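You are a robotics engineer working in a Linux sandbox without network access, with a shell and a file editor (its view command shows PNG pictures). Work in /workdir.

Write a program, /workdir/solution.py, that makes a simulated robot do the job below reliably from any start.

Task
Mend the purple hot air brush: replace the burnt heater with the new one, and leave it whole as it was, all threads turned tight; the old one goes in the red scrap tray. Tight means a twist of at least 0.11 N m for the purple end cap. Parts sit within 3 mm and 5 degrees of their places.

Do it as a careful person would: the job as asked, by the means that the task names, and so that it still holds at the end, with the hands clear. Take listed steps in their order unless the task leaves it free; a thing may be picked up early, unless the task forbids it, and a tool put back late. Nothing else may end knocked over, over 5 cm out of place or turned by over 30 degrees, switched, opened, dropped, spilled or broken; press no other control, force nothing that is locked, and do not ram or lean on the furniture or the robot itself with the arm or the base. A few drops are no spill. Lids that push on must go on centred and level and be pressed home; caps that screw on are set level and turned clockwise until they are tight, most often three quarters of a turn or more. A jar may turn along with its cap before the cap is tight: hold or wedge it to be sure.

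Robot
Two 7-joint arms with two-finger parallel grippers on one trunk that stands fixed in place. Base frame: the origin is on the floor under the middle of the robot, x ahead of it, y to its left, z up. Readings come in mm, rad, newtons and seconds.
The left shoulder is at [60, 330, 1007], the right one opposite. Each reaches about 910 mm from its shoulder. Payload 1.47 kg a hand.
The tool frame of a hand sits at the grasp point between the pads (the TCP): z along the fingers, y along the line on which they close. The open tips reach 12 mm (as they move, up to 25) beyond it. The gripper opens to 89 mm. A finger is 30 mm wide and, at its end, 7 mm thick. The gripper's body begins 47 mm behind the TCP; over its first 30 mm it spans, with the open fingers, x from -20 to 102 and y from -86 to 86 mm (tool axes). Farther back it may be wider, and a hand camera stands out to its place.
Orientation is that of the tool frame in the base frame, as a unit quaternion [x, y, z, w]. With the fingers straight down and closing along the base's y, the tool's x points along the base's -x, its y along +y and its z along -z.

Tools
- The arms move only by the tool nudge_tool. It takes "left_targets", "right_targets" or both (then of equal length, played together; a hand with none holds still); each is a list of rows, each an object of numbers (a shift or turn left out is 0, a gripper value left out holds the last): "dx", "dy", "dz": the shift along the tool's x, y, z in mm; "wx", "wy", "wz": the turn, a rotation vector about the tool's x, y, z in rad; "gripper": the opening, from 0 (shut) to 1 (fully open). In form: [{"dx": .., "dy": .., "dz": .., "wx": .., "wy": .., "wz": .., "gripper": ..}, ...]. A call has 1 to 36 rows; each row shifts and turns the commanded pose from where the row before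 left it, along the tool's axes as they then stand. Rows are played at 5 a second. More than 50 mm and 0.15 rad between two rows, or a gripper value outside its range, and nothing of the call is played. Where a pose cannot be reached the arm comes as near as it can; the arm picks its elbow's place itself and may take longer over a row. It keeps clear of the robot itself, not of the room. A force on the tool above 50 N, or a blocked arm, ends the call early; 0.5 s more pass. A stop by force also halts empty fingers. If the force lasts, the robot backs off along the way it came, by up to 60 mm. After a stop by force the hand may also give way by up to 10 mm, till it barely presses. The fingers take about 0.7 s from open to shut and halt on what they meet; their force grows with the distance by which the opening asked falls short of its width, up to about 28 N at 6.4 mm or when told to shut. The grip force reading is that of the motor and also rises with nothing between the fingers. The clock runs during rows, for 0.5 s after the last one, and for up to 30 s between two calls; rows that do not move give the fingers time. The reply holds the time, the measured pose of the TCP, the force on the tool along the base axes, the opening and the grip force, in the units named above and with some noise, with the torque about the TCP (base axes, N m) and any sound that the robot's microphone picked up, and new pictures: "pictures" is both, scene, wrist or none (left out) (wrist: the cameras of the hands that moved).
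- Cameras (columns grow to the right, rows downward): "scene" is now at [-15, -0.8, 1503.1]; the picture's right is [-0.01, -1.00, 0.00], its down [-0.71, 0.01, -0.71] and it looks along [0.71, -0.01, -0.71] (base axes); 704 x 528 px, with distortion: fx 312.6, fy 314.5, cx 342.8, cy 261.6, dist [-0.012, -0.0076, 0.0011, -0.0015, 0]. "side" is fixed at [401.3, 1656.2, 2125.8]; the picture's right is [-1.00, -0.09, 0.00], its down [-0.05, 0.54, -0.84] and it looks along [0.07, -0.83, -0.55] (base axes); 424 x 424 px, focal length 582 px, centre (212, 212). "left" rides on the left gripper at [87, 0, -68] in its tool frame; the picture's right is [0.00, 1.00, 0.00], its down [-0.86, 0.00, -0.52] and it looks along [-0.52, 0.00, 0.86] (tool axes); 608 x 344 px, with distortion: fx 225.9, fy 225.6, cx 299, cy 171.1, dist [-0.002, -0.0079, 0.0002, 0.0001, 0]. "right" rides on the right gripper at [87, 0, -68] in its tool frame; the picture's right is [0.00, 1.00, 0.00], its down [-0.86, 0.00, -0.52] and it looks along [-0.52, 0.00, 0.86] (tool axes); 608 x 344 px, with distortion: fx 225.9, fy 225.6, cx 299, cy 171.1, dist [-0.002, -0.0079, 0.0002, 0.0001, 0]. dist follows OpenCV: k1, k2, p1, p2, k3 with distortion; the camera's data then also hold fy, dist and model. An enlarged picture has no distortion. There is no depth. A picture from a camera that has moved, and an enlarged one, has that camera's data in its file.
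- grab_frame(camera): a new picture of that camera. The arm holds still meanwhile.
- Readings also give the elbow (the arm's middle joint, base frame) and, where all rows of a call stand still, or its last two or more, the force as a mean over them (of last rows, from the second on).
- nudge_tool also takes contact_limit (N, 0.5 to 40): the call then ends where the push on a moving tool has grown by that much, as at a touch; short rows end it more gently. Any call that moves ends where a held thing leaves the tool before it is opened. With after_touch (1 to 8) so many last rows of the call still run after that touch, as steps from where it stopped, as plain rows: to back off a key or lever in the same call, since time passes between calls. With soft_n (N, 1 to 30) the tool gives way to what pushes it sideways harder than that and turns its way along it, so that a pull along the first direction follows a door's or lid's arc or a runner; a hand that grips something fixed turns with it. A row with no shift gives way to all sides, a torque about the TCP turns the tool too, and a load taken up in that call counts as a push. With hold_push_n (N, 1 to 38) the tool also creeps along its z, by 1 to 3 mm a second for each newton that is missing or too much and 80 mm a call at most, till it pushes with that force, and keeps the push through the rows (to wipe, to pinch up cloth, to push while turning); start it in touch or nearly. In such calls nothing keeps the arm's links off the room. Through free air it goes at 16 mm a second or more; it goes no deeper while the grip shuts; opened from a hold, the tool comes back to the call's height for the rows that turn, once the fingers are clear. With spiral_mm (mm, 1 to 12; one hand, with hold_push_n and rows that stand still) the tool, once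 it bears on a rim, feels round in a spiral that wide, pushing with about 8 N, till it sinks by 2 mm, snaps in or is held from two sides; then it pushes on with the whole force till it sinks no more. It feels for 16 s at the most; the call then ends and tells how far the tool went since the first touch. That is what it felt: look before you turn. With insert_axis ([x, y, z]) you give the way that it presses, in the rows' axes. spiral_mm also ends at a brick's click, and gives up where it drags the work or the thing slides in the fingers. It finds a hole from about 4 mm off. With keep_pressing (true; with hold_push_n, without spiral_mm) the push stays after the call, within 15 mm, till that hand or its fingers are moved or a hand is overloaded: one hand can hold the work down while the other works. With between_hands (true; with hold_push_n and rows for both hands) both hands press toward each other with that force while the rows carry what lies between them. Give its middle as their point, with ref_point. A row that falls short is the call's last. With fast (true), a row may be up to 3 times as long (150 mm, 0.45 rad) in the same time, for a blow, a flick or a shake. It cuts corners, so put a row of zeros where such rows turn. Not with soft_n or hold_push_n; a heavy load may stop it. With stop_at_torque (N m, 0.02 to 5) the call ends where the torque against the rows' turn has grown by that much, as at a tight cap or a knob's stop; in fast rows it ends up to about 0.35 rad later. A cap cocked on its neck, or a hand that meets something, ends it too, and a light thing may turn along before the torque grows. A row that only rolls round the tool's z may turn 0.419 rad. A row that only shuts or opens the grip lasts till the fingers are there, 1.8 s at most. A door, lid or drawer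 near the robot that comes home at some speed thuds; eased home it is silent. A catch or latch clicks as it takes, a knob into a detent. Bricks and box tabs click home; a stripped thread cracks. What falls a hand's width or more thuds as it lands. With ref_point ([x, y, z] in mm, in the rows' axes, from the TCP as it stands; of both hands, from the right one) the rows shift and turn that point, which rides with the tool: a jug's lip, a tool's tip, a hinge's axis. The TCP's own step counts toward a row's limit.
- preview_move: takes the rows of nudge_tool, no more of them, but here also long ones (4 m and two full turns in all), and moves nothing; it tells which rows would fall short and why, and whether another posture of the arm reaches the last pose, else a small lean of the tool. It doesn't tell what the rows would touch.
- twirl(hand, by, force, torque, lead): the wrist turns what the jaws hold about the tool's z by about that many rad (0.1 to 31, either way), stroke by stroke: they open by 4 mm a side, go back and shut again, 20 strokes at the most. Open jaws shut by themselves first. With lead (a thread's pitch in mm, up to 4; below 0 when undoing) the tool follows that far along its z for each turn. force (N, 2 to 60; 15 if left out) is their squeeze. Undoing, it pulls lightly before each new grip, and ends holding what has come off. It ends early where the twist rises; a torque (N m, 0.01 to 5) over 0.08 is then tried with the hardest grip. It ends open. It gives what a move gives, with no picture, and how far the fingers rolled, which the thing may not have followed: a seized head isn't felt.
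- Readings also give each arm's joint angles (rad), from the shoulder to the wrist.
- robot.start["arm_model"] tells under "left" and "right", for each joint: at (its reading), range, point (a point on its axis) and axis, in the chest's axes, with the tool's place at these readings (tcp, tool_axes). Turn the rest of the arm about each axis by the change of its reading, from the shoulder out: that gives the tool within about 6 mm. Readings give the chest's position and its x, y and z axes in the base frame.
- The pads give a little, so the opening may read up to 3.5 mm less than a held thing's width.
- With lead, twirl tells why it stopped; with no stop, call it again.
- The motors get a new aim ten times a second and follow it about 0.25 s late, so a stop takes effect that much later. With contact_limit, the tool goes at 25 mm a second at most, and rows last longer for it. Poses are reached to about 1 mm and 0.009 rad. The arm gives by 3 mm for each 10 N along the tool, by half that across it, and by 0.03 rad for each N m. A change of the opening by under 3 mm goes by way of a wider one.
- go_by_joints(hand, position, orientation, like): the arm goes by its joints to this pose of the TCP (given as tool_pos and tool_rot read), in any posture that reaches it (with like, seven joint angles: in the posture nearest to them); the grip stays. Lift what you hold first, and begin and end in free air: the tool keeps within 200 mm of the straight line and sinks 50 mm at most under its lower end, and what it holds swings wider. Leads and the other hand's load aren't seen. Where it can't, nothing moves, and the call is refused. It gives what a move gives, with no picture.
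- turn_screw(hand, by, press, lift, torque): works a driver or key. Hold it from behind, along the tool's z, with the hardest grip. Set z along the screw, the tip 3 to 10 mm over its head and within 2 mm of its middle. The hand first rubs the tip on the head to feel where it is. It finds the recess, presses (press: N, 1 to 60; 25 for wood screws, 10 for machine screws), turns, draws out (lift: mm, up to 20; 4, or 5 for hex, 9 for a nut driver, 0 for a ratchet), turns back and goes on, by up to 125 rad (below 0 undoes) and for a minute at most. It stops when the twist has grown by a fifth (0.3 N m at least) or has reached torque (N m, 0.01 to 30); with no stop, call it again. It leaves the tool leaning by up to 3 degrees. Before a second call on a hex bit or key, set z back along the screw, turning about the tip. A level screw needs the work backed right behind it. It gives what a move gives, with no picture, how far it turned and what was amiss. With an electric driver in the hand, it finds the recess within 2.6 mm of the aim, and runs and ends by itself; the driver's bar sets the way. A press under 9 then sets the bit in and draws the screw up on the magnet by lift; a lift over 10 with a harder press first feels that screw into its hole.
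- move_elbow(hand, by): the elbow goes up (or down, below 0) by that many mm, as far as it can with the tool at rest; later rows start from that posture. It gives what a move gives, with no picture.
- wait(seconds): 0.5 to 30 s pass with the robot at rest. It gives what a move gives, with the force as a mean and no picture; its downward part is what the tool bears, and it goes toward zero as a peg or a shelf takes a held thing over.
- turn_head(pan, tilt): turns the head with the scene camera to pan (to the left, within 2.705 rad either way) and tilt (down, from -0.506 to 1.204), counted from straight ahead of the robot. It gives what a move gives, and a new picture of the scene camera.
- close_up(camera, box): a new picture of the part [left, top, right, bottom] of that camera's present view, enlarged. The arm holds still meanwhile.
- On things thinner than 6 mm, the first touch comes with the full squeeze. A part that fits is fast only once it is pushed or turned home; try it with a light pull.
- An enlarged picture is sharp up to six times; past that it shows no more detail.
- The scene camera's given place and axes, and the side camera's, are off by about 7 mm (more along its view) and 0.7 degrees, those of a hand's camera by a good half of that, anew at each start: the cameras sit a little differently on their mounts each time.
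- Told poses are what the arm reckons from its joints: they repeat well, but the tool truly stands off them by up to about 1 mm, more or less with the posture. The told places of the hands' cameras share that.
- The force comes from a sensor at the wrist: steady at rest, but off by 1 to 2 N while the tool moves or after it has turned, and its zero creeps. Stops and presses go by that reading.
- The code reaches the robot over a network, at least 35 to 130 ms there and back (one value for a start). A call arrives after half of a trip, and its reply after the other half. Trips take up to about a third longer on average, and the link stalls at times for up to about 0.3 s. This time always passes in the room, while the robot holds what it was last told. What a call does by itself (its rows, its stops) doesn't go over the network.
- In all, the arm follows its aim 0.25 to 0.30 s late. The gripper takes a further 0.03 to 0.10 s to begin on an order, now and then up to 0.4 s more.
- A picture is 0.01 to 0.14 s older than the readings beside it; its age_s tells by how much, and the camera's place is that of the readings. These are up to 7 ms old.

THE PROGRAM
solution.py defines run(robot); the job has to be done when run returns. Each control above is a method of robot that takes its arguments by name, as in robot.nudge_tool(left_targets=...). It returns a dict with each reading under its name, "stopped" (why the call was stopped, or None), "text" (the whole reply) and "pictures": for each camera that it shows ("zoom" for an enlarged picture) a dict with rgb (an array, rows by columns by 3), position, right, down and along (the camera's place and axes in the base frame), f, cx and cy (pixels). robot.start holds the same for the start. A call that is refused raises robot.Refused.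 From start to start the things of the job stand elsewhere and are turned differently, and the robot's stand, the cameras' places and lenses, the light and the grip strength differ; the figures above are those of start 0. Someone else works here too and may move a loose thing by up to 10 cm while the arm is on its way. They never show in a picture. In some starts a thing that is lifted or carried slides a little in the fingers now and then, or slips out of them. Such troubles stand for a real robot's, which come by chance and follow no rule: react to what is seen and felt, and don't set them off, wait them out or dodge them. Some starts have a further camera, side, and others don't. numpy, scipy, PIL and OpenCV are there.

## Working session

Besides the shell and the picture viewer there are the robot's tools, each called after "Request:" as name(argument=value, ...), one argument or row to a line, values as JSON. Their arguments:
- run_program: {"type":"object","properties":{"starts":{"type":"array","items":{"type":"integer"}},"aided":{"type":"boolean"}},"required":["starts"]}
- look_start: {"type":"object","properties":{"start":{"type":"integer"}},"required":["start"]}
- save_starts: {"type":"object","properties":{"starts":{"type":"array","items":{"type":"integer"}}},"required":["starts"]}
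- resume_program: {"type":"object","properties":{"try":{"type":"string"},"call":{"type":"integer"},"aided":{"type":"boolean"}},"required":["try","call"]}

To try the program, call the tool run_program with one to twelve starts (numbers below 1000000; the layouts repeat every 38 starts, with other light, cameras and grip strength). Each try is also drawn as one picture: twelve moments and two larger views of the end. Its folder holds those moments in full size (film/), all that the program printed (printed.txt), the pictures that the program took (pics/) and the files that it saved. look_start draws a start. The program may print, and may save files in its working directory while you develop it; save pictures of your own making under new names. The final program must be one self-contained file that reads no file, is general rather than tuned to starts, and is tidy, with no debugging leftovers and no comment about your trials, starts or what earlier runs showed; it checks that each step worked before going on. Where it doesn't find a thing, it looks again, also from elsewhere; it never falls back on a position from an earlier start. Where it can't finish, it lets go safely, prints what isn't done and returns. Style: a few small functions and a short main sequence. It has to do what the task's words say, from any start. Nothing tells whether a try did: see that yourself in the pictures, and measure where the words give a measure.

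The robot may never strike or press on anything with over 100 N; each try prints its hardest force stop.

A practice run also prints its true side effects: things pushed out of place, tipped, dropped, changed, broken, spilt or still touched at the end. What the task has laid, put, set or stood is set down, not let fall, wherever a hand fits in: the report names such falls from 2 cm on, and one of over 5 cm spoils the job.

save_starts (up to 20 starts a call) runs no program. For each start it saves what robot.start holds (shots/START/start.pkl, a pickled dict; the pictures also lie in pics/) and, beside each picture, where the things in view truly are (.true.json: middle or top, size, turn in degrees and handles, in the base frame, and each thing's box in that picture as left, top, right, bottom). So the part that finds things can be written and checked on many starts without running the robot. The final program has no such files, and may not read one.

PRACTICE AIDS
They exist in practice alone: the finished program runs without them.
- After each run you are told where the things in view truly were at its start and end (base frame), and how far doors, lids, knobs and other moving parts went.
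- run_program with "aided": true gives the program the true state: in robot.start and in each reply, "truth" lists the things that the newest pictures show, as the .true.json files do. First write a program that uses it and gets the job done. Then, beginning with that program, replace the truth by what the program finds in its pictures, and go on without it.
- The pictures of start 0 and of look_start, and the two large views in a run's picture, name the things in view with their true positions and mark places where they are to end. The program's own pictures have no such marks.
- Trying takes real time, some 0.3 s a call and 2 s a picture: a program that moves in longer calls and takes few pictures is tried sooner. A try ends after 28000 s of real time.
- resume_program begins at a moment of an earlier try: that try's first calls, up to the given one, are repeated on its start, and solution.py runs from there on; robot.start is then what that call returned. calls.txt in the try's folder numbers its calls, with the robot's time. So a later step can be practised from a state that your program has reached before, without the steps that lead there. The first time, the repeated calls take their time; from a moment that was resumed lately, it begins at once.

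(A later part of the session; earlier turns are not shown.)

```bash
cd /workdir; cat dev/main.py
```

```text
"""Replace the burnt heater of a hot air brush that stands in its holder on a green mat.

Heater, mica sleeve, air diffuser and bristle barrel are threaded on a rod and held by the end cap.
Lengths are in mm and angles in degrees. A part's place is its foot, the middle of its lower end.
A hand's pose is (x, y, z, heading, tilt): the fingers point down and lean by tilt toward the
heading, which is the side of the hand that carries the camera.
"""
import itertools
from contextlib import suppress
from dataclasses import dataclass, replace
from functools import partial

import cv2
import numpy as np
from scipy import ndimage
from scipy.optimize import least_squares, minimize
from scipy.spatial.transform import Rotation

EX, EY, UP = np.eye(3)
RISE, TURN = np.eye(5)[2:4]

MAT, TRAY_FLOOR, TRAY_RIM, THREAD = 762, 766, 792, 974  # heights over the floor
PITCH = 0.8     # of the cap's thread
TIGHT = 0.16    # N m on the cap, with a margin over the 0.11 asked for
MARGIN = 20     # that a travelling hand keeps from things
SLACK = 16      # by which the fingers open wider than a part
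TRIES = 5

# Colours as the least and greatest hue, saturation and value; hues run from -40 to 320.
GREEN = (115, 0.14, 0.2), (195, 1, 1)
RED = (-20, 0.42, 0.2), (13, 1, 1)
PURPLE = (230, 0.14, 0.12), (305, 1, 1)
ORANGE = (10, 0.45, 0.25), (42, 1, 1)
TAN = (25, 0.12, 0.1), (90, 0.5, 1)
WHITE = (-40, 0, 0.4), (320, 0.22, 1)
DARK = (-40, 0, 0), (320, 1, 0.38)


class Setback(Exception):
    """A step did not work; it may be tried again."""


def require(condition, complaint):
    if not condition:
        raise Setback(complaint)


@dataclass(eq=False)
class Part:
    """A round part; heights count from its foot."""
    name: str
    profile: list       # (height, radius) along its outside
    rims: list          # (height, radius) of the circles that show as edges
    colour: tuple
    match: float        # least edge match at which it counts as seen
    width: float = 0    # between the fingers
    seat: float = 0     # its foot on the brush, over the lower end of the rod's thread

    @property
    def length(self):
        return self.profile[-1][0]


CAP = Part("end cap", [(0, 16.9), (18, 16.9), (25, 13.9)],
           [(0, 16.9), (19, 16.5), (25, 13.9)], PURPLE, 0.28, width=34, seat=2.5)
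BARREL = Part("bristle barrel", [(0, 17.55), (100, 17.55)],
              [(0, 17.55), (100, 17.55), (100, 3.15)], DARK, 0.22, width=47, seat=-100)
DIFFUSER = Part("air diffuser", [(0, 13.05), (9, 13.05), (15, 10.2)],
                [(0, 13.05), (9, 13.05), (15, 10.2), (15, 3.15)], ORANGE, 0.33, width=26, seat=-20)
SLEEVE = Part("mica sleeve", [(0, 12.45), (76, 12.45)],
              [(0, 12.45), (76, 12.45), (76, 11.05)], TAN, 0.33, width=24, seat=-96)
HEATER = Part("new heater", [(0, 13.35), (4, 13.35), (4.1, 9.2), (66, 9.2), (76, 5.5)],
              [(0, 13.35), (4, 13.35), (76, 5.5), (76, 3.15)], WHITE, 0.33, width=19, seat=-100)
BURNT = replace(HEATER, name="burnt heater", colour=DARK, match=0.25)
TIP = Part("rod's thread", [(0.7, 2.45), (7, 2.45), (8, 1.45)],
           [(0.7, 2.45), (7, 2.45), (8, 1.45)], WHITE, 0.28)


# Seeing

def unit(vectors):
    return vectors / np.linalg.norm(vectors, axis=-1, keepdims=True)


def grid(low, high, step, height):
    """Level points between two corners, in rows along x and columns along y."""
    x, y = np.mgrid[low[0]:high[0]:step, low[1]:high[1]:step]
    return np.dstack([x, y, np.full(x.shape, float(height))])


class View:
    """A picture with its camera."""

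    def __init__(self, picture, mount_error):
        told = np.array([picture[key] for key in ("right", "down", "along")])
        self.eye = picture["position"] + mount_error[:3] @ told
        self.axes = Rotation.from_rotvec(mount_error[3:]).as_matrix() @ told
        self.picture, self.rgb, self.f = picture, picture["rgb"], picture["f"]
        self.size = np.array(self.rgb.shape[1::-1])

    def project(self, points):
        local = (points - self.eye) @ self.axes.T
        return (self.picture["cx"], self.picture["cy"]) + self.f * local[..., :2] / np.maximum(local[..., 2:], 1)

    def covers(self, points):
        pixels = self.project(points)
        return ((pixels > 0) & (pixels < self.size)).all(-1)

    def sample(self, image, points):
        """An image's values at a two-dimensional array of points."""
        return cv2.remap(image, self.project(points).astype(np.float32), None, cv2.INTER_LINEAR)

    def mask(self, colour):
        hsv = cv2.cvtColor(cv2.blur(self.rgb, (3, 3)).astype(np.float32) / 255, cv2.COLOR_RGB2HSV)
        hsv[..., 0] = (hsv[..., 0] + 40) % 360 - 40
        return ((hsv >= colour[0]) & (hsv <= colour[1])).all(2).astype(np.float32)

    def edges(self, point, blur):
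        """The products gx gx, gx gy and gy gy of the colour gradients, blurred by so many mm at the point."""
        blur = max(0.8, blur * self.f / np.linalg.norm(point - self.eye))
        image = cv2.GaussianBlur(np.log(self.rgb.astype(np.float32) + 25), None, blur)
        gx, gy = (cv2.Sobel(image, -1, *order, scale=0.31 * blur) for order in ((1, 0), (0, 1)))
        return np.dstack([(gx * gx).sum(2), (gx * gy).sum(2), (gy * gy).sum(2)])


def outline(part, foot, axis, view):
    """Points on the part's visible edges, and the edges' directions."""
    side = np.cross(axis, view.eye - foot + 1e-3)
    distance, side = np.linalg.norm(side), unit(side)
    front = np.cross(side, axis)
    points, tangents = [], []
    for height, radius in part.rims:
        angle = np.linspace(0, 2 * np.pi, int(24 + 2 * radius), endpoint=False)[:, None]
        points.append(foot + height * axis + radius * (np.cos(angle) * front + np.sin(angle) * side))
        tangents.append(np.cos(angle) * side - np.sin(angle) * front)
    for (low, radius), (high, upper) in zip(part.profile, part.profile[1:]):
        if radius == upper and distance > 2 * radius:
            heights = np.linspace(low, high, int(4 + (high - low) / 5))[:, None]
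            cos = radius / distance
            for sin in np.sqrt(1 - cos ** 2) * np.array([-1, 1]):
                points.append(foot + heights * axis + radius * (cos * front + sin * side))
                tangents.append(np.tile(axis, (len(heights), 1)))
    points, tangents = np.vstack(points), np.vstack(tangents)
    sight = points - foot + np.geomspace(1, 110, 40)[:, None, None] * unit(view.eye - points)
    solid = np.interp(sight @ axis, *np.transpose(part.profile), left=0, right=0)
    shown = (np.linalg.norm(np.cross(sight, axis), axis=-1) > solid - 0.2).all(0)
    return points[shown], tangents[shown]


def edge_match(part, foot, axis, view, edges, hinge=EY):
    """A function that rates changes of the part's pose (a shift, and a lean in rad about its top) from 0 to 1."""
    points, tangents = outline(part, foot, axis, view)
    tx, ty = unit(view.project(points + 0.1 * tangents) - view.project(points)).T
    normals = np.stack([ty * ty, -2 * tx * ty, tx * tx], 1)
    swing = np.cross(hinge, points - foot - part.length * axis)

    def rate(changes):
        g = view.sample(edges, points + changes[:, None, :3] + changes[:, None, 3:] * swing)
        across = np.abs((g * normals).sum(-1))
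        edge = np.maximum(0, np.sqrt(across) - 1.5 * np.sqrt(np.abs(g[..., 0] + g[..., 2] - across)))
        return (edge / (edge + 0.15)).mean(1)
    return rate


def shift(direction, step, span):
    """A freedom for fit: one step as a change of pose, and how many to try either way."""
    return [*(step * direction), 0], int(span / step)


def fit(part, foot, axis, views, freedoms, hinge=EY):
    """Fit the part's edges to the views; gives its foot, its axis and the match."""
    steps = np.array([step for step, _ in freedoms], float)
    trials = np.array(list(itertools.product(*(range(-n, n + 1) for _, n in freedoms))))
    for blur in (0.5, 0.3, 0.15):
        top = foot + part.length * axis
        rates = [edge_match(part, foot, axis, view, view.edges(top, blur), hinge) for view in views]

        def match(counts):
            return np.mean([rate(counts @ steps) for rate in rates], axis=0)
        scores = np.concatenate([match(chunk) for chunk in np.array_split(trials, len(trials) // 2000 + 1)])
        simplex = trials[scores.argmax()] + 0.5 * np.eye(len(steps) + 1, len(steps), -1)
        best = minimize(lambda counts: -match(counts[None])[0], simplex[0], method="Nelder-Mead",
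                        options=dict(initial_simplex=simplex, xatol=0.02, fatol=1e-4))
        change = best.x @ steps
        axis = Rotation.from_rotvec(hinge * change[3]).apply(axis)
        foot, trials = top + change[:3] - part.length * axis, np.zeros((1, len(steps)))
    return foot, axis, -best.fun


def see(part, foot, views, spread, rise=0):
    """The foot of the upright part, within spread sideways and rise in height of a guess, or None."""
    freedoms = [shift(EX, 1, spread), shift(EY, 1, spread)]
    if rise:
        freedoms.append(shift(UP, 1 if len(views) > 1 else 3, rise))
    foot, _, match = fit(part, foot, UP, views, freedoms)
    return foot if match > part.match else None


def scan(part, view, low, high):
    """The few places on the mat where a wide view looks most like the standing part."""
    edges, mask, found = view.edges(low, 0.5), view.mask(part.colour), []
    changes = np.array([(x, y, 0, 0) for x in range(-20, 20, 2) for y in range(-20, 20, 2)], float)
    inside = np.array([part.length * share * UP + part.width / 3 * side
                       for share in (0.4, 0.6, 0.8, 1) for side in (EX, EY, -EX, -EY)])
    for tile in grid(low - 20, high + 50, 40, MAT).reshape(-1, 3):
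        if view.covers(tile + inside).all():
            scores = edge_match(part, tile, UP, view, edges)(changes)
            foot = tile + changes[scores.argmax(), :3]
            coloured = view.sample(mask, foot + inside[None]).mean()
            if coloured > 0.3:
                found.append((scores.max() + 0.1 * coloured, foot))
    return [foot for score, foot in sorted(found, key=lambda pair: -pair[0])[:4] if score > 0.3]


def largest_patch(view, colour, cells):
    """Which of the cells belong to the largest patch of that colour."""
    labels, _ = ndimage.label(ndimage.binary_opening(view.sample(view.mask(colour), cells) > 0.5))
    return labels == 1 + np.bincount(labels.ravel(), minlength=2)[1:].argmax()


class Camera:
    def __init__(self, robot, name):
        self.robot, self.name = robot, name
        self.told = robot.start["pictures"][name]
        self.mount_error = np.zeros(6)

    def look(self, points, margin):
        """A close-up of the points, with so many mm around them."""
        view, points = View(self.told, self.mount_error), np.reshape(points, (-1, 3))
        pixels = view.project(points)
        extent = np.ptp(pixels, axis=0) + 2 * margin * view.f / np.linalg.norm(points - view.eye, axis=1).min()
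        size = view.size * np.clip((extent / view.size).max(), 1 / 6, 1)
        corner = np.clip((pixels.min(0) + pixels.max(0) - size) / 2, 0, view.size - size)
        reply = self.robot.close_up(camera=self.name, box=[int(edge) for edge in (*corner, *(corner + size))])
        return View(reply["pictures"]["zoom"], self.mount_error)

    def look_at(self, part, foot, spread):
        return self.look([foot, foot + part.length * UP], part.width / 2 + spread)

    def find(self, part, foot, spread, rise=0):
        return see(part, foot, [self.look_at(part, foot, spread + 4)], spread, rise)

    def calibrate(self, views, cap, doubt):
        """Learn how the camera sits on its mount from views of the cap, known to within doubt; gives its foot."""
        feet = [see(CAP, cap, [view], 30, 12) for view in views]
        seen = [(view.picture, view.axes @ (foot + 15 * UP - view.eye))
                for view, foot in zip(views, feet) if foot is not None]
        require(len(seen) > 0.7 * len(views), f"the {self.name} camera does not see the end cap")

        def misfit(guess):
            terms = [(guess[:3] - cap) / (doubt, doubt, 0.3), guess[3:6] / 4, guess[6:] / 0.007]
            for picture, middle in seen:
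                view, ray = View(picture, guess[3:]), unit(middle)
                error = view.axes @ (guess[:3] + 15 * UP - view.eye) - middle
                terms += [np.cross(error, ray) / 0.3, [error @ ray * 135 ** 2 / (middle @ middle)]]
            return np.concatenate(terms)
        best = least_squares(misfit, np.r_[cap, self.mount_error], loss="soft_l1", f_scale=2).x
        self.mount_error = best[3:]
        return best[:3]


# Moving

def attitude(poses):
    """The tool's axes at one pose or several."""
    heading, tilt = poses[..., 3], poses[..., 4]
    return Rotation.from_euler("xyz", np.stack([180 + 0 * tilt, -tilt, heading], -1), degrees=True).as_matrix()


def grasp_pose(part, foot, heading, tilt, back=0):
    """Where a hand holds the part by its upper end, with the fingertips above its foot, or so much farther back."""
    fingertips = 25 * np.cos(np.radians(tilt)) + 15 * np.sin(np.radians(abs(tilt)))
    pose = np.r_[foot + max(part.length - 3, fingertips + 3) * UP, heading, tilt]
    return pose - np.r_[back * attitude(pose)[:, 2], 0, 0]


class Hand:
    POSTURE = [1.1, 0.5, -1.1, 1.5, 0.5, 1.3, 0.0]  # joint angles well away from their limits

    def __init__(self, robot, side):
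        self.robot, self.side = robot, side
        self.sign = 1 if side == "left" else -1
        self.shoulder = np.array([60, 330 * self.sign, 1007])
        self.home = np.array([320, 430 * self.sign, 1120, 0, 10.0])
        self.camera = Camera(robot, side)
        self.load = self.hold = None  # the part in the fingers; its foot and axis in the tool's frame
        self.origin = self.aim = self.tool(robot.start)
        self.read(robot.start)

    def tool(self, reply):
        return np.array(reply[self.side + "_tool_pos"]), Rotation.from_quat(reply[self.side + "_tool_rot"]).as_matrix()

    def read(self, reply):
        self.position, self.axes = self.tool(reply)
        self.width = reply[self.side + "_gripper_width"]
        self.lift = reply[self.side + "_contact_force"][2]
        self.twist = reply[self.side + "_torque"][2]
        self.roll = self.sign * np.degrees(reply[self.side + "_joint angles"][6])
        first, turn = self.robot.start["pictures"][self.side], self.axes @ self.origin[1].T
        self.camera.told = dict(first, position=self.position + turn @ (first["position"] - self.origin[0]),
                                **{key: turn @ first[key] for key in ("right", "down", "along")})
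        return reply

    def nudge(self, rows, **options):
        """Play rows; tells whether they ran to their end."""
        return not self.read(self.robot.nudge_tool(**{self.side + "_targets": rows}, **options))["stopped"]

    def azimuth(self, points):
        return np.degrees(np.arctan2(points[..., 1] - self.shoulder[1], points[..., 0] - self.shoulder[0]))
< truncated lines 311-506 >
...]
        require(len(poses), f"the {hand.side} hand cannot get a view")
        for turn, tilt in attitudes:
            self.travel(hand, poses[(np.abs(poses[:, 3:] - (hand.azimuth(position) + turn, tilt)) @ (1, 1.5)).argmin()])
            views.append(hand.camera.look(points, margin))
        return views

    def sight_rod(self):
        """Measure the rod's tip from two sides, for the brush may shift in its holder; gives the views."""
        views = self.views_from(self.main, self.rod + 72 * UP, [(0, 35), (0, 0)], [self.rod - 25 * UP, self.rod + 25 * UP], 21)
        rod = see(TIP, self.rod + UP, views, 6, 3)
        if rod is not None:
            self.feet.update({part: foot + rod - self.rod for part, foot in self.feet.items() if self.on_rod(foot)})
            self.rod = rod
        return views

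    def find_on_rod(self, part):
        views = self.sight_rod()
        return see(part, self.seat(part) + 6 * UP, views, 4, 10)

    def search(self, part):
        """Look for a part from several places over the mat, then on the rod."""
        hand = self.main
        for offset in ((-120, -120), (-120, 150), (-180, 0)):
            position = self.rod + (*offset, 80)
            view, = self.views_from(hand, position, [(-hand.azimuth(position), 35)], self.mat, 100)
            guesses = [guess for guess in scan(part, view, *self.mat)
                       if all(np.linalg.norm((guess - foot)[:2]) > 20 for foot in (self.rod, *self.feet.values()))]
            fits = [fit(part, guess, UP, [hand.camera.look_at(part, guess, 10)], [shift(EX, 1, 6), shift(EY, 1, 6)])
                    for guess in guesses]
            foot, _, match = max(fits, key=lambda found: found[2], default=(None, None, 0))
            if match > part.match + 0.1:
                return foot
        foot = self.find_on_rod(part)
        require(foot is not None, f"the {part.name} is not standing anywhere in sight")
        return foot

    def note(self, part, foot):
        """Keep where a part was seen, or forget its place if it was not."""
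        self.feet.pop(part, None)
        require(foot is not None, f"the {part.name} is not where it should be")
        self.feet[part] = foot
        return foot

    # Getting about

    def clearance(self, hand, poses, grasping=None):
        """For each pose the least gap between the hand and the things around it; very low out of reach."""
        centres, radii = hand.balls(grasping.width + SLACK if grasping else hand.width)
        x, y, z = (poses[:, None, :3] + centres @ attitude(poses).transpose(0, 2, 1)).transpose(2, 0, 1)
        posts = [(self.rod + 8 * UP, 3), (self.rod - 100 * UP, 22), (self.rod - 170 * UP, 30)]  # rod, handle, holder
        posts += [(foot + part.length * UP, part.width / 2) for part, foot in self.feet.items() if part is not grasping]
        gaps = [np.maximum(np.hypot(x - top[0], y - top[1]) - radius, z - top[2]) for top, radius in posts]
        low, high = self.mat[0] - 35, self.mat[1] + 35  # a wall stands behind the mat, and other things beside it
        gaps += [high[0] - x, np.max([np.minimum(y - low[1], high[1] - y), low[0] - x, z - MAT - 270], axis=0)]
        if not grasping:
            gaps.append(z - TRAY_RIM)
        return np.where(hand.reaches(poses), (np.min(gaps, axis=0) - radii).min(1), -1000)

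    def above(self, hand, pose):
        """The pose raised until the hand and its load are clear."""
        lifts = np.arange(0, 180, 3)
        gaps = self.clearance(hand, pose + np.outer(lifts, RISE))
        return pose + lifts[(np.minimum(gaps, MARGIN) - 0.1 * lifts).argmax()] * RISE

    def travel(self, hand, goal):
        """Rise clear and go to where the goal lies straight below, with the other hand out of the way."""
        if goal is not hand.home:
            self.rest(next(other for other in self.hands if other is not hand))
        start = self.above(hand, hand.pose)
        if start[2] > hand.pose[2]:
            hand.go(start, 15)
        for pose in route(start, self.above(hand, goal), lambda poses: self.clearance(hand, poses)):
            hand.go(pose)

    def rest(self, hand):
        if np.linalg.norm(hand.pose - hand.home) > 10:
            if self.mat is not None:
                self.travel(hand, hand.home)
            with suppress(self.robot.Refused):
                hand.read(self.robot.go_by_joints(hand=hand.side, position=hand.home[:3].tolist(), like=hand.POSTURE,
                                                  orientation=Rotation.from_matrix(attitude(hand.home)).as_quat().tolist()))
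                hand.aim = hand.position, hand.axes
            hand.go(hand.home)

    def best_pose(self, hand, part, foot, pose_at):
        """The cost and pose of the best heading for handling the part there: roomy, and near the arm's line."""
        turns = np.arange(-150, 151, 5)
        poses = np.array([pose_at(hand.azimuth(self.rod) + turn) for turn in turns])
        if self.on_rod(foot):
            gaps, lift = np.full(len(poses), MARGIN), self.rod[2] + TIP.length - foot[2]
        else:
            gaps, lift = self.clearance(hand, poses, part), TRAY_RIM - MAT
        costs = 0.03 * np.abs(turns) + 0.2 * np.maximum(15 - gaps, 0) ** 2
        costs[(gaps < 3) | ~hand.reaches(poses + (lift + MARGIN + 4) * RISE)] = np.inf
        return costs.min(), poses[costs.argmin()]

    def choose_grasp(self, part, foot, target):
        """The hand and pose to take the part with, if possible such that it can be brought to the target."""
        usual, backs = (20, (0, 9)) if part.length > 30 else (0, (0,))
        hands, options = self.hands_near(target), []
        for hand, tilt, back in itertools.product(hands, range(-10, usual + 31, 10), backs):
            cost, pose = self.best_pose(hand, part, foot, partial(grasp_pose, part, foot, tilt=tilt, back=back))
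            onward, _ = self.best_pose(hand, part, target, partial(grasp_pose, part, target, tilt=tilt, back=back))
            cost += min(onward, 20) + 0.2 * abs(tilt - usual) + 0.5 * back + 15 * hands.index(hand)
            options.append((cost, hand, pose))
        cost, hand, pose = min(options, key=lambda option: option[0])
        require(cost < np.inf, f"no hand can get at the {part.name}")
        return hand, pose

    # Handling parts

    def pick(self, part, target):
        """Take hold of a part, on the rod or wherever it stands, and free it; gives the hand."""
        foot = self.feet[part] if part in self.feet else self.note(part, self.search(part))
        hand, pose = self.choose_grasp(part, foot, target)
        hand.open(part.width + SLACK)
        self.travel(hand, pose)
        for height in (hand.pose[2] - pose[2], 0):
            if not self.on_rod(foot):
                pose[:3] += self.note(part, hand.camera.find(part, foot, 8 if height else 5)) - foot
                foot = self.feet[part]
            if np.linalg.norm(pose[:2] - hand.position[:2]) > 1:
                hand.go(pose + height * RISE, contact_limit=6)
            if height:
                hand.go(pose, 4, contact_limit=6)
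        hand.close_on(part, self.feet.pop(part))
        pose = hand.pose
        if not hand.move(pose + 8 * RISE, 1.5, contact_limit=12) and hand.lift < -8:
            hand.move(pose)
            self.let_go(hand)
            raise Setback(f"the {part.name} sticks")
        return hand

    def bring(self, hand, foot):
        """Carry the load until it hangs upright a little over that place."""
        cost, pose = self.best_pose(hand, hand.load, foot, lambda heading: hand.placing(foot, heading))
        require(cost < np.inf, f"the {hand.load.name} cannot be brought to its place in this grip")
        self.travel(hand, pose)
        height = hand.pose[2] - pose[2]
        hand.check_load()
        hand.go(hand.placing(foot + height * UP, pose[3]))
        hand.move(hand.placing(foot + 8 * UP, pose[3]), 4, contact_limit=5)

    def let_go(self, hand):
        part, foot = hand.load, hand.foot
        hand.open(part.width + SLACK)
        self.feet[part] = foot
        hand.go(self.above(hand, hand.pose), 15)

    def set_down(self, hand, spot):
        part = hand.load
        self.bring(hand, spot)
        touched = hand.lower(25)
        require(touched and hand.foot[2] < spot[2] + 13, f"the {part.name} did not come to stand")
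        self.let_go(hand)
        return self.note(part, hand.camera.find(part, spot, 12))

    def thread(self, hand):
        """Lower the load over the rod onto its seat, feeling for the hole where it catches."""
        part = hand.load
        seat = self.seat(part)[2]
        self.bring(hand, self.rod + TIP.length * UP)
        for _ in range(4):
            touched = hand.lower(hand.foot[2] - seat + 6, 4, 2)
            if hand.foot[2] > seat + 3:
                hand.check_load()
            if hand.foot[2] < seat + 3:
                require(touched, f"the {part.name} did not meet its seat")
                return
            hand.feel_for_hole()
        raise Setback(f"the {part.name} does not go onto the rod")

    def stroke(self, hand):
        """The tilt and the two headings between which the hand can turn the cap."""
        for tilt in (0, 10, 20, 30):
            headings = [heading for heading in hand.azimuth(self.rod) + np.arange(-135, 136, 15)
                        if hand.reaches(grasp_pose(CAP, self.rod + 12 * UP, heading, tilt))]
            if len(headings) > 6:
                return tilt, headings[0], headings[-1]
        raise Setback("the end cap is out of reach")

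    def turn_cap(self, direction, turn):
        """Grip the cap anew and turn(hand, pose) it, anticlockwise for direction 1, until that tells it is done."""
        hand, foot = self.main, self.feet[CAP]
        tilt, *ends = self.stroke(hand)
        first, last = ends[::direction]
        hand.open(CAP.width + SLACK)
        self.travel(hand, grasp_pose(CAP, foot, np.mean(ends), tilt + 10))
        hand.go(grasp_pose(CAP, foot + 4 * UP, np.mean(ends), tilt), 4, contact_limit=6)
        for _ in range(int(7 * 360 / np.ptp(ends))):
            foot = np.r_[foot[:2], self.note(CAP, hand.camera.find(CAP, foot, 4, 3))[2]]
            hand.go(grasp_pose(CAP, foot + 2 * UP, first, tilt), fast=True)
            hand.close_on(CAP, foot)
            try:
                done = turn(hand, hand.pose + (last - first) * (TURN + PITCH / 360 * RISE))
            finally:
                hand.open(CAP.width + SLACK)
            if done:
                hand.go(grasp_pose(CAP, foot + 6 * UP, np.mean(ends), tilt + 10), fast=True)
                return self.note(CAP, hand.camera.find(CAP, foot, 4, 3))
        raise Setback("the end cap turns without end")

    # The steps

    def clear_hands(self):
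        """Stand whatever a hand still holds on the mat, and take the hands away."""
        for hand in self.hands:
            if hand.load and hand.width < hand.load.width - 8:
                hand.open(hand.load.width + SLACK)
            if hand.load:
                self.set_down(hand, self.free_spot(hand))
            self.rest(hand)

    def survey(self):
        """Find the brush and the mat, and calibrate the cameras on the end cap."""
        self.rod = self.find_brush()
        cells, mat = self.patch(GREEN, MAT)
        require(mat.sum() > 3000, "the mat is not in sight")
        self.mat = np.array([cells[mat].min(0), cells[mat].max(0)])
        for hand, doubt in zip(self.hands_near(self.rod), (20, 0.7)):
            self.feet = {part: self.seat(part) for part in (CAP, BARREL, DIFFUSER, SLEEVE, BURNT)}
            views = self.views_from(hand, self.rod + 72 * UP, [(0, 35), (-90, 0), (0, 0), (90, 0)], self.rod + 12 * UP, 42)
            cap = hand.camera.calibrate(views, self.rod, doubt)
            if hand is self.main:
                self.rod = cap
        self.rest(hand)
        self.head.calibrate([self.head.look_at(CAP, self.rod, 35)], self.rod, 0.3)

    def find_spare(self):
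        self.note(HEATER, self.search(HEATER))

    def unscrew_cap(self):
        def undo(hand, pose):
            hand.move(pose, fast=True)
            return not hand.tug()
        rise = (self.turn_cap(1, undo) - self.seat(CAP)) * UP
        self.rod = self.rod + rise
        self.feet.update({part: self.seat(part) for part, foot in self.feet.items() if self.on_rod(foot)})

    def take_off(self, part):
        spot = self.free_spot(self.main)
        if part is not CAP:
            self.sight_rod()
        self.set_down(self.pick(part, spot), spot)

    def scrap(self, part):
        tray = self.find_tray()
        self.sight_rod()
        foot = self.set_down(self.pick(part, tray), tray)
        self.clear_hands()
        require(np.linalg.norm(self.find_tray() - foot) < 45, f"the {part.name} is not in the tray")

    def put_on(self, part):
        self.sight_rod()
        hand = self.pick(part, self.seat(part))
        require(hand is self.main, f"the {part.name} has to change hands")
        self.thread(hand)
        if part is HEATER:
            hand.lower(6, 8, 0.6)
            hand.move(hand.pose + 0.3 * hand.lift * RISE)
            require(hand.tug(), f"the {part.name} has not snapped in")
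            hand.lower(5, 8, 0.6)
        self.let_go(hand)
        foot = self.note(part, self.find_on_rod(part))
        require(np.linalg.norm(foot - self.seat(part)) < 2.8, f"the {part.name} is not on its seat")

    def tighten_cap(self):
        def tighten(hand, pose):
            hand.move(pose, hold_push_n=4, stop_at_torque=0.08)
            twists = [hand.twist]
            while hand.pose[3] > pose[3] + 6:
                hand.move(hand.pose - 6 * TURN)
                twists.append(hand.twist)
                if min(twists[-2:]) > TIGHT:
                    return True
            return False
        self.turn_cap(-1, tighten)

    def persist(self, step, *parts):
        """Try a step until it works, each time with empty hands; tells whether it did."""
        for _ in range(TRIES):
            try:
                self.clear_hands()
                step(*parts)
                return True
            except (Setback, self.robot.Refused) as reason:
                print(f"Setback: {reason}.")
        return False


def describe(step, *parts):
    return " ".join([step.__name__.replace("_", " "), *(f"the {part.name}" for part in parts)])


def run(robot):
    bench = Bench(robot)
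    steps = [(bench.survey,), (bench.find_spare,), (bench.unscrew_cap,),
             *((bench.take_off, part) for part in (CAP, BARREL, DIFFUSER, SLEEVE)),
             (bench.scrap, BURNT),
             *((bench.put_on, part) for part in (HEATER, SLEEVE, DIFFUSER, BARREL, CAP)),
             (bench.tighten_cap,)]
    while steps and bench.persist(*steps[0]):
        steps.pop(0)
    if not bench.persist(bench.clear_hands):
        steps.append((bench.clear_hands,))
    print("Not done: " + "; ".join(describe(*step) for step in steps) + "." if steps else "The brush is mended.")
```

```bash
cd /workdir; grep -A15 CRASH runs/018_start0/printed.txt; cat dev/hooks.py; cat dev/x1.py; cat dev/b.sh; cat dev/c.sh; cat dev/ed.py; cat dev/fv.py; ls runs
```

```text
CRASH Traceback (most recent call last):
  File "solution.py", line 862, in run
    try: _run(Spy(robot))
         ~~~~^^^^^^^^^^^^
  File "solution.py", line 867, in _run
    b=Bench(robot); b.clear_hands(); b.survey(); h=b.main
                                     ~~~~~~~~^^
  File "solution.py", line 851, in g
    out = f(s, *a, **k)
  File "solution.py", line 731, in survey
    self.rest(hand)
    ~~~~~~~~~^^^^^^
  File "solution.py", line 583, in rest
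    self.travel(hand, hand.home)
    ~~~~~~~~~~~^^^^^^^^^^^^^^^^^
  File "solution.py", line 577, in travel


# ---- development logging ----
import pickle, time, traceback
np.set_printoptions(precision=1, suppress=True, linewidth=200)
LOG = dict(pics=[], fits=[]); NOW = [0.0]; TRUE = {}
NAMES = {'end cap': 'purple end cap'}
class Spy:
    def __init__(s, r): s._r = r; s.start = r.start; s.Refused = r.Refused
    def __getattr__(s, name):
        f = getattr(s._r, name)
        def call(**kw):
            r = f(**kw)
            NOW[0] = r.get('time_s', NOW[0])
            if 'zoom' in r.get('pictures', {}):
                p = r['pictures']['zoom']; p['id'] = len(LOG['pics']); p['cam'] = kw['camera']; p['t'] = NOW[0]
                p['truth'] = {t['name']: t for t in r.pop('truth', [])}
                LOG['pics'].append(dict(p, rgb=cv2.imencode('.png', p['rgb'])[1]))
            side = kw.get('hand') or next((k[:-8] for k in kw if k.endswith('_targets')), None)
            if side:
                opts = {k: v for k, v in kw.items() if not isinstance(v, list) and k != 'hand'}
                extra = [l for l in r['text'].split('\n') if not l.startswith(('left', 'right', 'chest', 'head ', 'time_s', 'truth', 'stopped in'))]
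                e = Rotation.from_quat(r[side + '_tool_rot']).as_euler('xyz', degrees=True)
                print(f"  m[{NOW[0]}] {side[0]} {name[:5]} n{len(kw.get(side + '_targets', []))}", opts or '', np.r_[r[side + '_tool_pos'], e[2], -e[1]], 'F', np.array(r[side + '_contact_force']), 'Tz', r[side + '_torque'][2], 'w', r[side + '_gripper_width'], 'q', np.array(r[side + '_joint angles']), 'STOP ' + r['stopped'][:110] if r['stopped'] else '', extra or '')
            return r
        return call
_fit = fit
def fit(part, foot, axis, views, freedoms, hinge=EY):
    t = time.process_time(); out = _fit(part, foot, axis, views, freedoms, hinge)
    tr = views[-1].picture.get('truth', {}).get(NAMES.get(part.name, part.name))
    err = '' if not tr else f"err {out[0] + out[1] * part.length / 2 - tr['centre']} tilt {tr['tilt']} yaw {tr['yaw']}"
    ids = [v.picture['id'] for v in views]
    print(f" f{len(LOG['fits'])} {part.name} {views[0].picture['cam'][0]}{ids} k{len(freedoms)}", out[0], 'd', out[0] - foot, 'lean %.1f' % np.degrees(np.arccos(min(1, out[1] @ axis / np.linalg.norm(axis) ** 2))), 's %.2f' % out[2], err)
    LOG['fits'].append(dict(part=part.name, foot=foot, axis=axis, ids=ids, cams=[(v.eye, v.axes) for v in views], freedoms=freedoms, hinge=hinge, out=out))
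    return out
def wrap(cls, name, show=False):
    f = getattr(cls, name)
    def g(s, *a, **k):
        if not show: print(f"S[{NOW[0]}] {name}", [x.name for x in a if isinstance(x, Part)])
        out = f(s, *a, **k)
        if show: print(f" r {name}", show(s, out))
        return out
    g.__name__ = name; setattr(cls, name, g)
for n in 'survey find_spare unscrew_cap take_off scrap put_on tighten_cap search thread set_down'.split(): wrap(Bench, n)
for n in 'find_tray free_spot'.split(): wrap(Bench, n, lambda s, o: (o, LOG['pics'][-1]['truth'].get('scrap', {}).get('top')))
wrap(Bench, 'choose_grasp', lambda s, o: (o[0].side, o[1]))
wrap(Hand, 'tug', lambda s, o: o)
wrap(Camera, 'calibrate', lambda s, o: (s.name, o, s.mount_error * [1, 1, 1, 573, 573, 573]))
_run = run
def run(robot):
    try: _run(Spy(robot))
    except Exception: print('CRASH', traceback.format_exc())
    pickle.dump(LOG, open('log.pkl', 'wb')); print('END', NOW[0], 'cpu', round(time.process_time()), ' ' * 2500)

def _run(robot):
    b=Bench(robot); b.clear_hands(); b.survey(); h=b.main
    pos=b.rod+72*UP; az=h.azimuth(pos); b.travel(h,np.r_[pos,az,0]); R=[]
    for k in range(8):
        h.go(np.r_[pos,az,35*(k%2)]); row=[]
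        for j in range(4):
            p=h.position; told=h.camera.told['position']; v=h.camera.look_at(CAP,b.rod,8)
            f=_fit(CAP,b.rod,UP,[v],[shift(EX,1,3),shift(EY,1,3)])[0]
            print('X',k,j,v.picture['age_s'],np.round(p-pos,2).tolist(),np.round(v.picture['position']-told,2).tolist(),np.round(f-b.rod,2)[:2].tolist())
            if j in (1,2): h.read(robot.wait(seconds=0.5))
#!/bin/bash
cd /workdir; cat dev/main.py dev/hooks.py $@ > solution.py; python3 -c "import solution"
#!/bin/bash
sed -E "s/ +/ /g; s/\[ /[/g; s/ \]/]/g; s/ q \[[^]]*\]//; s/nudge //; s/contact_limit/cl/; s/STOP .{0,110}/STOP/; s/'//g" | cut -c1-${1:-150}
def sub(*pairs, f='/workdir/dev/main.py'):
    s=open(f).read()
    for a,b in zip(pairs[::2],pairs[1::2]):
        assert s.count(a)==1,(s.count(a),a)
        s=s.replace(a,b)
    open(f,'w').write(s)
def between(a,b,new,f='/workdir/dev/main.py'):
    s=open(f).read(); assert s.count(a)==1,(s.count(a),a); i=s.index(a); j=s.index(b,i+1)
    open(f,'w').write(s[:i]+new+s[j:])
"""fv.py size cols run:fit,fit ... -> dev/m.png ; 'p12' shows picture 12"""
import sys,pickle,functools,glob; sys.path.insert(0,'/workdir/dev')
from main import *
from mont import mont
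np.set_printoptions(precision=2,suppress=True,linewidth=200)
PARTS={p.name:p for p in list(globals().values()) if isinstance(p,Part)}
@functools.lru_cache(3)
def load(run): return pickle.load(open(f'/workdir/runs/{run}/log.pkl','rb'))
def pic(run,i): p=load(run)['pics'][i]; return dict(p,rgb=cv2.imdecode(p['rgb'],1))
def views(run,f):
    out=[]
    for i,(e,a) in zip(f['ids'],f['cams']):
        v=View(pic(run,i),np.zeros(6)); v.eye,v.axes=e,a; out.append(v)
    return out
def draw(part,foot,axis,v,crop):
    im=v.rgb[:,:,::-1].copy(); px=v.project(outline(part,foot,axis,v)[0])
    c=(px.min(0)+px.max(0))/2; h=max(np.ptp(px,axis=0).max()/2*1.3,45); k=crop/2/h
    im=cv2.warpAffine(im,np.array([[k,0,crop/2-k*c[0]],[0,k,crop/2-k*c[1]]]),(crop,crop),flags=cv2.INTER_CUBIC); px=(px-c)*k+crop/2
    for p in px: cv2.circle(im,tuple(int(x*16) for x in p),10,(0,255,255),-1,cv2.LINE_AA,4)
    return im
if __name__=='__main__':
    size,cols=int(sys.argv[1]),int(sys.argv[2]); ims=[];L=[]
    for a in sys.argv[3:]:
        run,fs=a.split(':')
        for k in fs.split(','):
            if k[0]=='p':
                im=pic(run,int(k[1:]))['rgb'][:,:,::-1]; s=size/im.shape[1]; ims.append(cv2.resize(im,None,fx=s,fy=s,interpolation=cv2.INTER_AREA)); L.append(run[4:]+k); continue
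            f=load(run)['fits'][int(k)]
            for v in views(run,f): ims.append(draw(PARTS[f['part']],*f['out'][:2],v,size)); L.append(f"{run[9:]} f{k} {f['out'][2]:.2f}")
    mont(ims,cols,'/workdir/dev/m.png',L)
002_start0
003_start0
004_start0
005_start0
006_start0
007_start0
008_start0
009_start0
010_start0
011_start0
011_start1
011_start2
011_start3
012_start0
013_start1
013_start7
014_start1
015_start0
015_start1
016_start0
016_start11
016_start12
016_start13
016_start14
016_start2
016_start3
016_start4
016_start5
016_start6
016_start8
016_start9
017_start0
017_start17
018_start0
```

```bash
cd /workdir; sed -n 308,510p dev/main.py
```

```text
    def azimuth(self, points):
        return np.degrees(np.arctan2(points[..., 1] - self.shoulder[1], points[..., 0] - self.shoulder[0]))

    @property
    def pose(self):
        """The commanded pose, its heading counted the way that the wrist has turned."""
        _, pitch, heading = Rotation.from_matrix(self.aim[1]).as_euler("xyz", degrees=True)
        turns = round((self.azimuth(self.position) + self.roll - heading) / 360)
        return np.r_[self.aim[0], heading + 360 * turns, -pitch]

    @property
    def foot(self):
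        return self.position + self.axes @ self.hold[0]

    def move(self, goal, step=40, **options):
        """Go straight to a pose in rows of at most step; tells whether nothing stopped the hand."""
        change = goal - self.pose
        count = int(max(np.linalg.norm(change[:3]) / step, np.hypot(*change[3:]) / (20 if "fast" in options else 7)))
        rows, (position, axes) = [], self.aim
        for pose in np.linspace(self.pose, goal, count + 2)[1:]:
            row = *((pose[:3] - position) @ axes), *Rotation.from_matrix(axes.T @ attitude(pose)).as_rotvec()
            rows.append(dict(zip(("dx", "dy", "dz", "wx", "wy", "wz"), map(float, row))))
            position, axes = pose[:3], attitude(pose)
        free = all(self.nudge(rows[first:first + 36], **options) for first in range(0, len(rows), 36))
        trust = 0.3 if free and np.linalg.norm(self.position - position) < 2 else 1
        self.aim = (position + trust * (self.position - position),
                    Rotation.from_matrix([axes, self.axes]).mean([1 - trust, trust]).as_matrix())
        return free

    def go(self, goal, step=40, **options):
        """Move, and make sure that the hand gets there."""
        for _ in range(2):
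            require(self.move(goal, step, **options), f"the {self.side} hand was stopped on its way")
            if np.linalg.norm(self.position - goal[:3]) < 2:
                return
        require(np.linalg.norm(self.position - goal[:3]) < 6, f"the {self.side} hand fell short")

    def open(self, width):
        self.load = None
        self.nudge([dict(gripper=width / 89)])
        self.aim = self.position, self.axes

    def close_on(self, part, foot):
        """Shut the fingers on the upright part."""
        self.nudge([dict(gripper=0)])
        if abs(self.width - part.width) > 4:
            self.open(part.width + SLACK)
            raise Setback(f"the fingers missed the {part.name}")
        self.load, self.hold = part, np.array([foot - self.position, UP]) @ self.axes * (1, 0, 1)

    def check_load(self):
        """See how the part sits in the fingers; it may have slid."""
        part, foot, axis, hinge = self.load, self.foot, self.axes @ self.hold[1], self.axes[:, 1]
        require(self.width > part.width - 5, f"the {part.name} slipped out of the fingers")
        views, ahead = [self.camera.look_at(part, foot, 14)], np.cross(hinge, axis)
        lean = [0, 0, 0, 1.5 / part.length], int(part.length / 7)
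        kept = fit(part, foot, axis, views, [shift(hinge, 1, 1), shift(ahead, 1, 2)])
        slid = fit(part, foot, axis, views, [shift(hinge, 1, 0), shift(ahead, 1, 12), shift(axis, 3, 15), lean], hinge)
        foot, axis, _ = slid if slid[2] > kept[2] + 0.1 else kept
        self.hold = np.array([foot - self.position, axis]) @ self.axes * (1, 0, 1)

    def placing(self, foot, heading):
        """The pose that holds the load upright with its foot there."""
        pose = np.r_[foot, heading, np.degrees(np.arctan2(self.hold[1, 0], -self.hold[1, 2]))]
        return pose - np.r_[attitude(pose) @ self.hold[0], 0, 0]

    def lower(self, by, push=3.5, step=1.5):
        """Go down slowly until something pushes back; tells whether it did."""
        return not self.move(self.pose - by * RISE, step, contact_limit=push)

    def feel_for_hole(self):
        self.move(self.pose + 2 * RISE)
        self.nudge([{}] * 3, hold_push_n=8, spiral_mm=5, insert_axis=(-UP @ self.axes).tolist())
        self.aim = self.position, self.axes

    def tug(self):
        """Pull lightly at the load and go back; tells whether it is held fast."""
        pose, before = self.pose, self.lift
        fast = not self.move(pose + 3.5 * RISE, 0.4, contact_limit=3) and self.lift < before - 1.5
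        self.move(pose)
        return fast

    def reaches(self, poses):
        along = attitude(poses)[..., 2]
        wrist = poses[..., :3] - 247 * along - self.shoulder
        stretch = np.hypot((wrist * along).sum(-1), np.linalg.norm(np.cross(wrist, along), axis=-1) - 76)
        return (stretch < 643) & (np.abs(poses[..., 3] - self.azimuth(poses)) < 140)

    def balls(self, opening):
        """Centres in the tool's frame and radii of balls that cover the hand and its load."""
        bars = [((x, -y, z), (x, y, z), radius) for x, y, z, radius in (
            (0, opening / 2, 11, 15), (0, opening / 2 + 12, -17, 16), (0, 36 + 0.38 * opening, -50, 18),  # fingers
            (3, 28, -72, 26), (0, 16, -105, 38), (-36, 15, -102, 22))]                                    # body
        bars += [((89, 0, -84), (86, 0, -108), 19), ((86, 0, -112), (30, 0, -112), 15),                   # camera
                 ((0, 0, -180), (0, 0, -260), 55)]                                                        # wrist
        if self.load:
            radius = max(self.load.width / 2, self.load.profile[0][1])
            bars.append(((1, radius) @ self.hold, (1, self.load.length) @ self.hold, radius))
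        return np.vstack([np.linspace(a, b, 7) for a, b, _ in bars]), np.repeat([bar[2] for bar in bars], 7)


def route(start, goal, clearance):
    """Poses that lead from start to goal, as clear of things as those two allow."""
    ends = np.array([start, goal])
    gaps = clearance(ends)

    def free(a, b):
        poses = np.linspace(a, b, int(np.linalg.norm(b - a) / 8) + 2)
        wanted = (gaps + 0.1 * np.linalg.norm(poses[:, None] - ends, axis=2)).min(1)
        return (clearance(poses) > np.minimum(wanted, MARGIN) - 2).all()

    require(gaps.min() > 2, "there is no room for the hand")
    if free(start, goal):
        return [goal]
    vias = np.random.default_rng(0).uniform(ends.min(0) - (150, 150, 0, 20, 0), ends.max(0) + (100, 150, 100, 20, 0), (800, 5))
    vias = vias[clearance(vias) > gaps.min().clip(max=MARGIN)]
    firsts, lasts = ([via for via in vias if free(end, via)] for end in ends)
    ways = np.reshape([(start, a, b, goal) for a in firsts for b in lasts], (-1, 4, 5))
    for way in ways[np.argsort(np.linalg.norm(np.diff(ways, axis=1), axis=2).sum(1))][:5000]:
        if free(way[1], way[2]):
            return way[2:] if (way[1] == way[2]).all() else way[1:]
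    raise Setback("there is no clear way for the hand")


# The job

class Bench:
    """What is known of the bench, and the steps of the repair."""

    def __init__(self, robot):
        self.robot = robot
        self.hands = [Hand(robot, "left"), Hand(robot, "right")]
        self.head = Camera(robot, "scene")
        self.rod = None     # the lower end of the rod's thread
        self.mat = None     # its least and greatest corner
        self.feet = {}      # of the parts whose place is known

    def hands_near(self, point):
        return sorted(self.hands, key=lambda hand: np.linalg.norm(point - hand.shoulder))

    @property
    def main(self):
        """The hand that does the fine work on the brush."""
        return self.hands_near(self.rod)[0]

    def seat(self, part):
        return self.rod + part.seat * UP

    def on_rod(self, foot):
        return np.linalg.norm((foot - self.rod)[:2]) < 15

    # Finding things

    def find_brush(self):
        """Look for a purple cap over a barrel that is not, a purple handle and the green mat."""
        cells = grid((380, -450), (900, 450), 3, 0)
        pan, tilt = self.robot.start["head pan, tilt"]
        for turn in (0, 0.4, -0.4):
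            self.head.told = self.robot.turn_head(pan=pan + turn, tilt=tilt)["pictures"]["scene"]
            view = self.head.look([cells + MAT * UP, cells + (THREAD + 30) * UP], 0)
            purple, green = view.mask(PURPLE), view.mask(GREEN)
            probes = [(purple, y, THREAD + z) for y in (-9, 9) for z in (6, 14, 22, -130, -145)]
            probes += [(1 - purple, y, THREAD + z) for y, z in ((-28, 14), (28, 14), (0, 50), (0, -35), (0, -70))]
            probes += [(green, y, MAT) for y in (-70, -45, 45, 70)]
            score = np.mean([view.sample(mask, cells + (0, y, z)) for mask, y, z in probes], axis=0)
            guess = cells.reshape(-1, 3)[ndimage.gaussian_filter(score, 1.5).argmax()] + THREAD * UP
            cap = self.head.find(CAP, guess, 20) if score.max() > 0.7 else None
            if cap is not None:
                return cap
        raise Setback("the brush is not in sight")

    def patch(self, colour, height):
        """Cells around the brush, and which of them the head sees in the largest patch of that colour."""
        cells = grid(self.rod - (170, 400, 0), self.rod + (270, 400, 0), 4, height)
        return cells, largest_patch(self.head.look(cells, 0), colour, cells)

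    def find_tray(self):
        cells, red = self.patch(RED, (TRAY_FLOOR + TRAY_RIM) / 2)
        require(red.sum() > 400, "the scrap tray is not in sight")
        return np.r_[cv2.minEnclosingCircle(cells[red][:, :2].astype(np.float32))[0], TRAY_FLOOR]

    def free_spot(self, hand):
        """A bare place on the mat, near that hand's shoulder, with room for the hand around it."""
        cells, bare = self.patch(GREEN, MAT)
        room = [4 * ndimage.distance_transform_edt(bare), np.linalg.norm((cells - self.rod)[..., :2], axis=2) / 3]
        room += [np.linalg.norm(cells - foot, axis=2) / 2 for foot in self.feet.values()]
        room += [np.abs(cells[..., 1] - corner[1]) / 1.4 for corner in self.mat]
        room = np.minimum(np.min(room, axis=0), 44).ravel()
        best = (room - 0.02 * np.linalg.norm(cells - hand.shoulder, axis=2).ravel()).argmax()
        require(room[best] > 28, "there is no free place on the mat")
        return cells.reshape(-1, 3)[best]

    def views_from(self, hand, position, attitudes, points, margin):
        """Close-ups from a position, at the attitudes (heading off the arm's line, tilt) or the nearest in reach."""
        hand.open(80)
        poses = np.array([np.r_[position, hand.azimuth(position) + turn, tilt]
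                          for turn in range(-90, 91, 10) for tilt in range(0, 61, 5)])
        poses, views = poses[self.clearance(hand, poses) > 10], []
        require(len(poses), f"the {hand.side} hand cannot get a view")
        for turn, tilt in attitudes:
            self.travel(hand, poses[(np.abs(poses[:, 3:] - (hand.azimuth(position) + turn, tilt)) @ (1, 1.5)).argmin()])
            views.append(hand.camera.look(points, margin))
        return views
```

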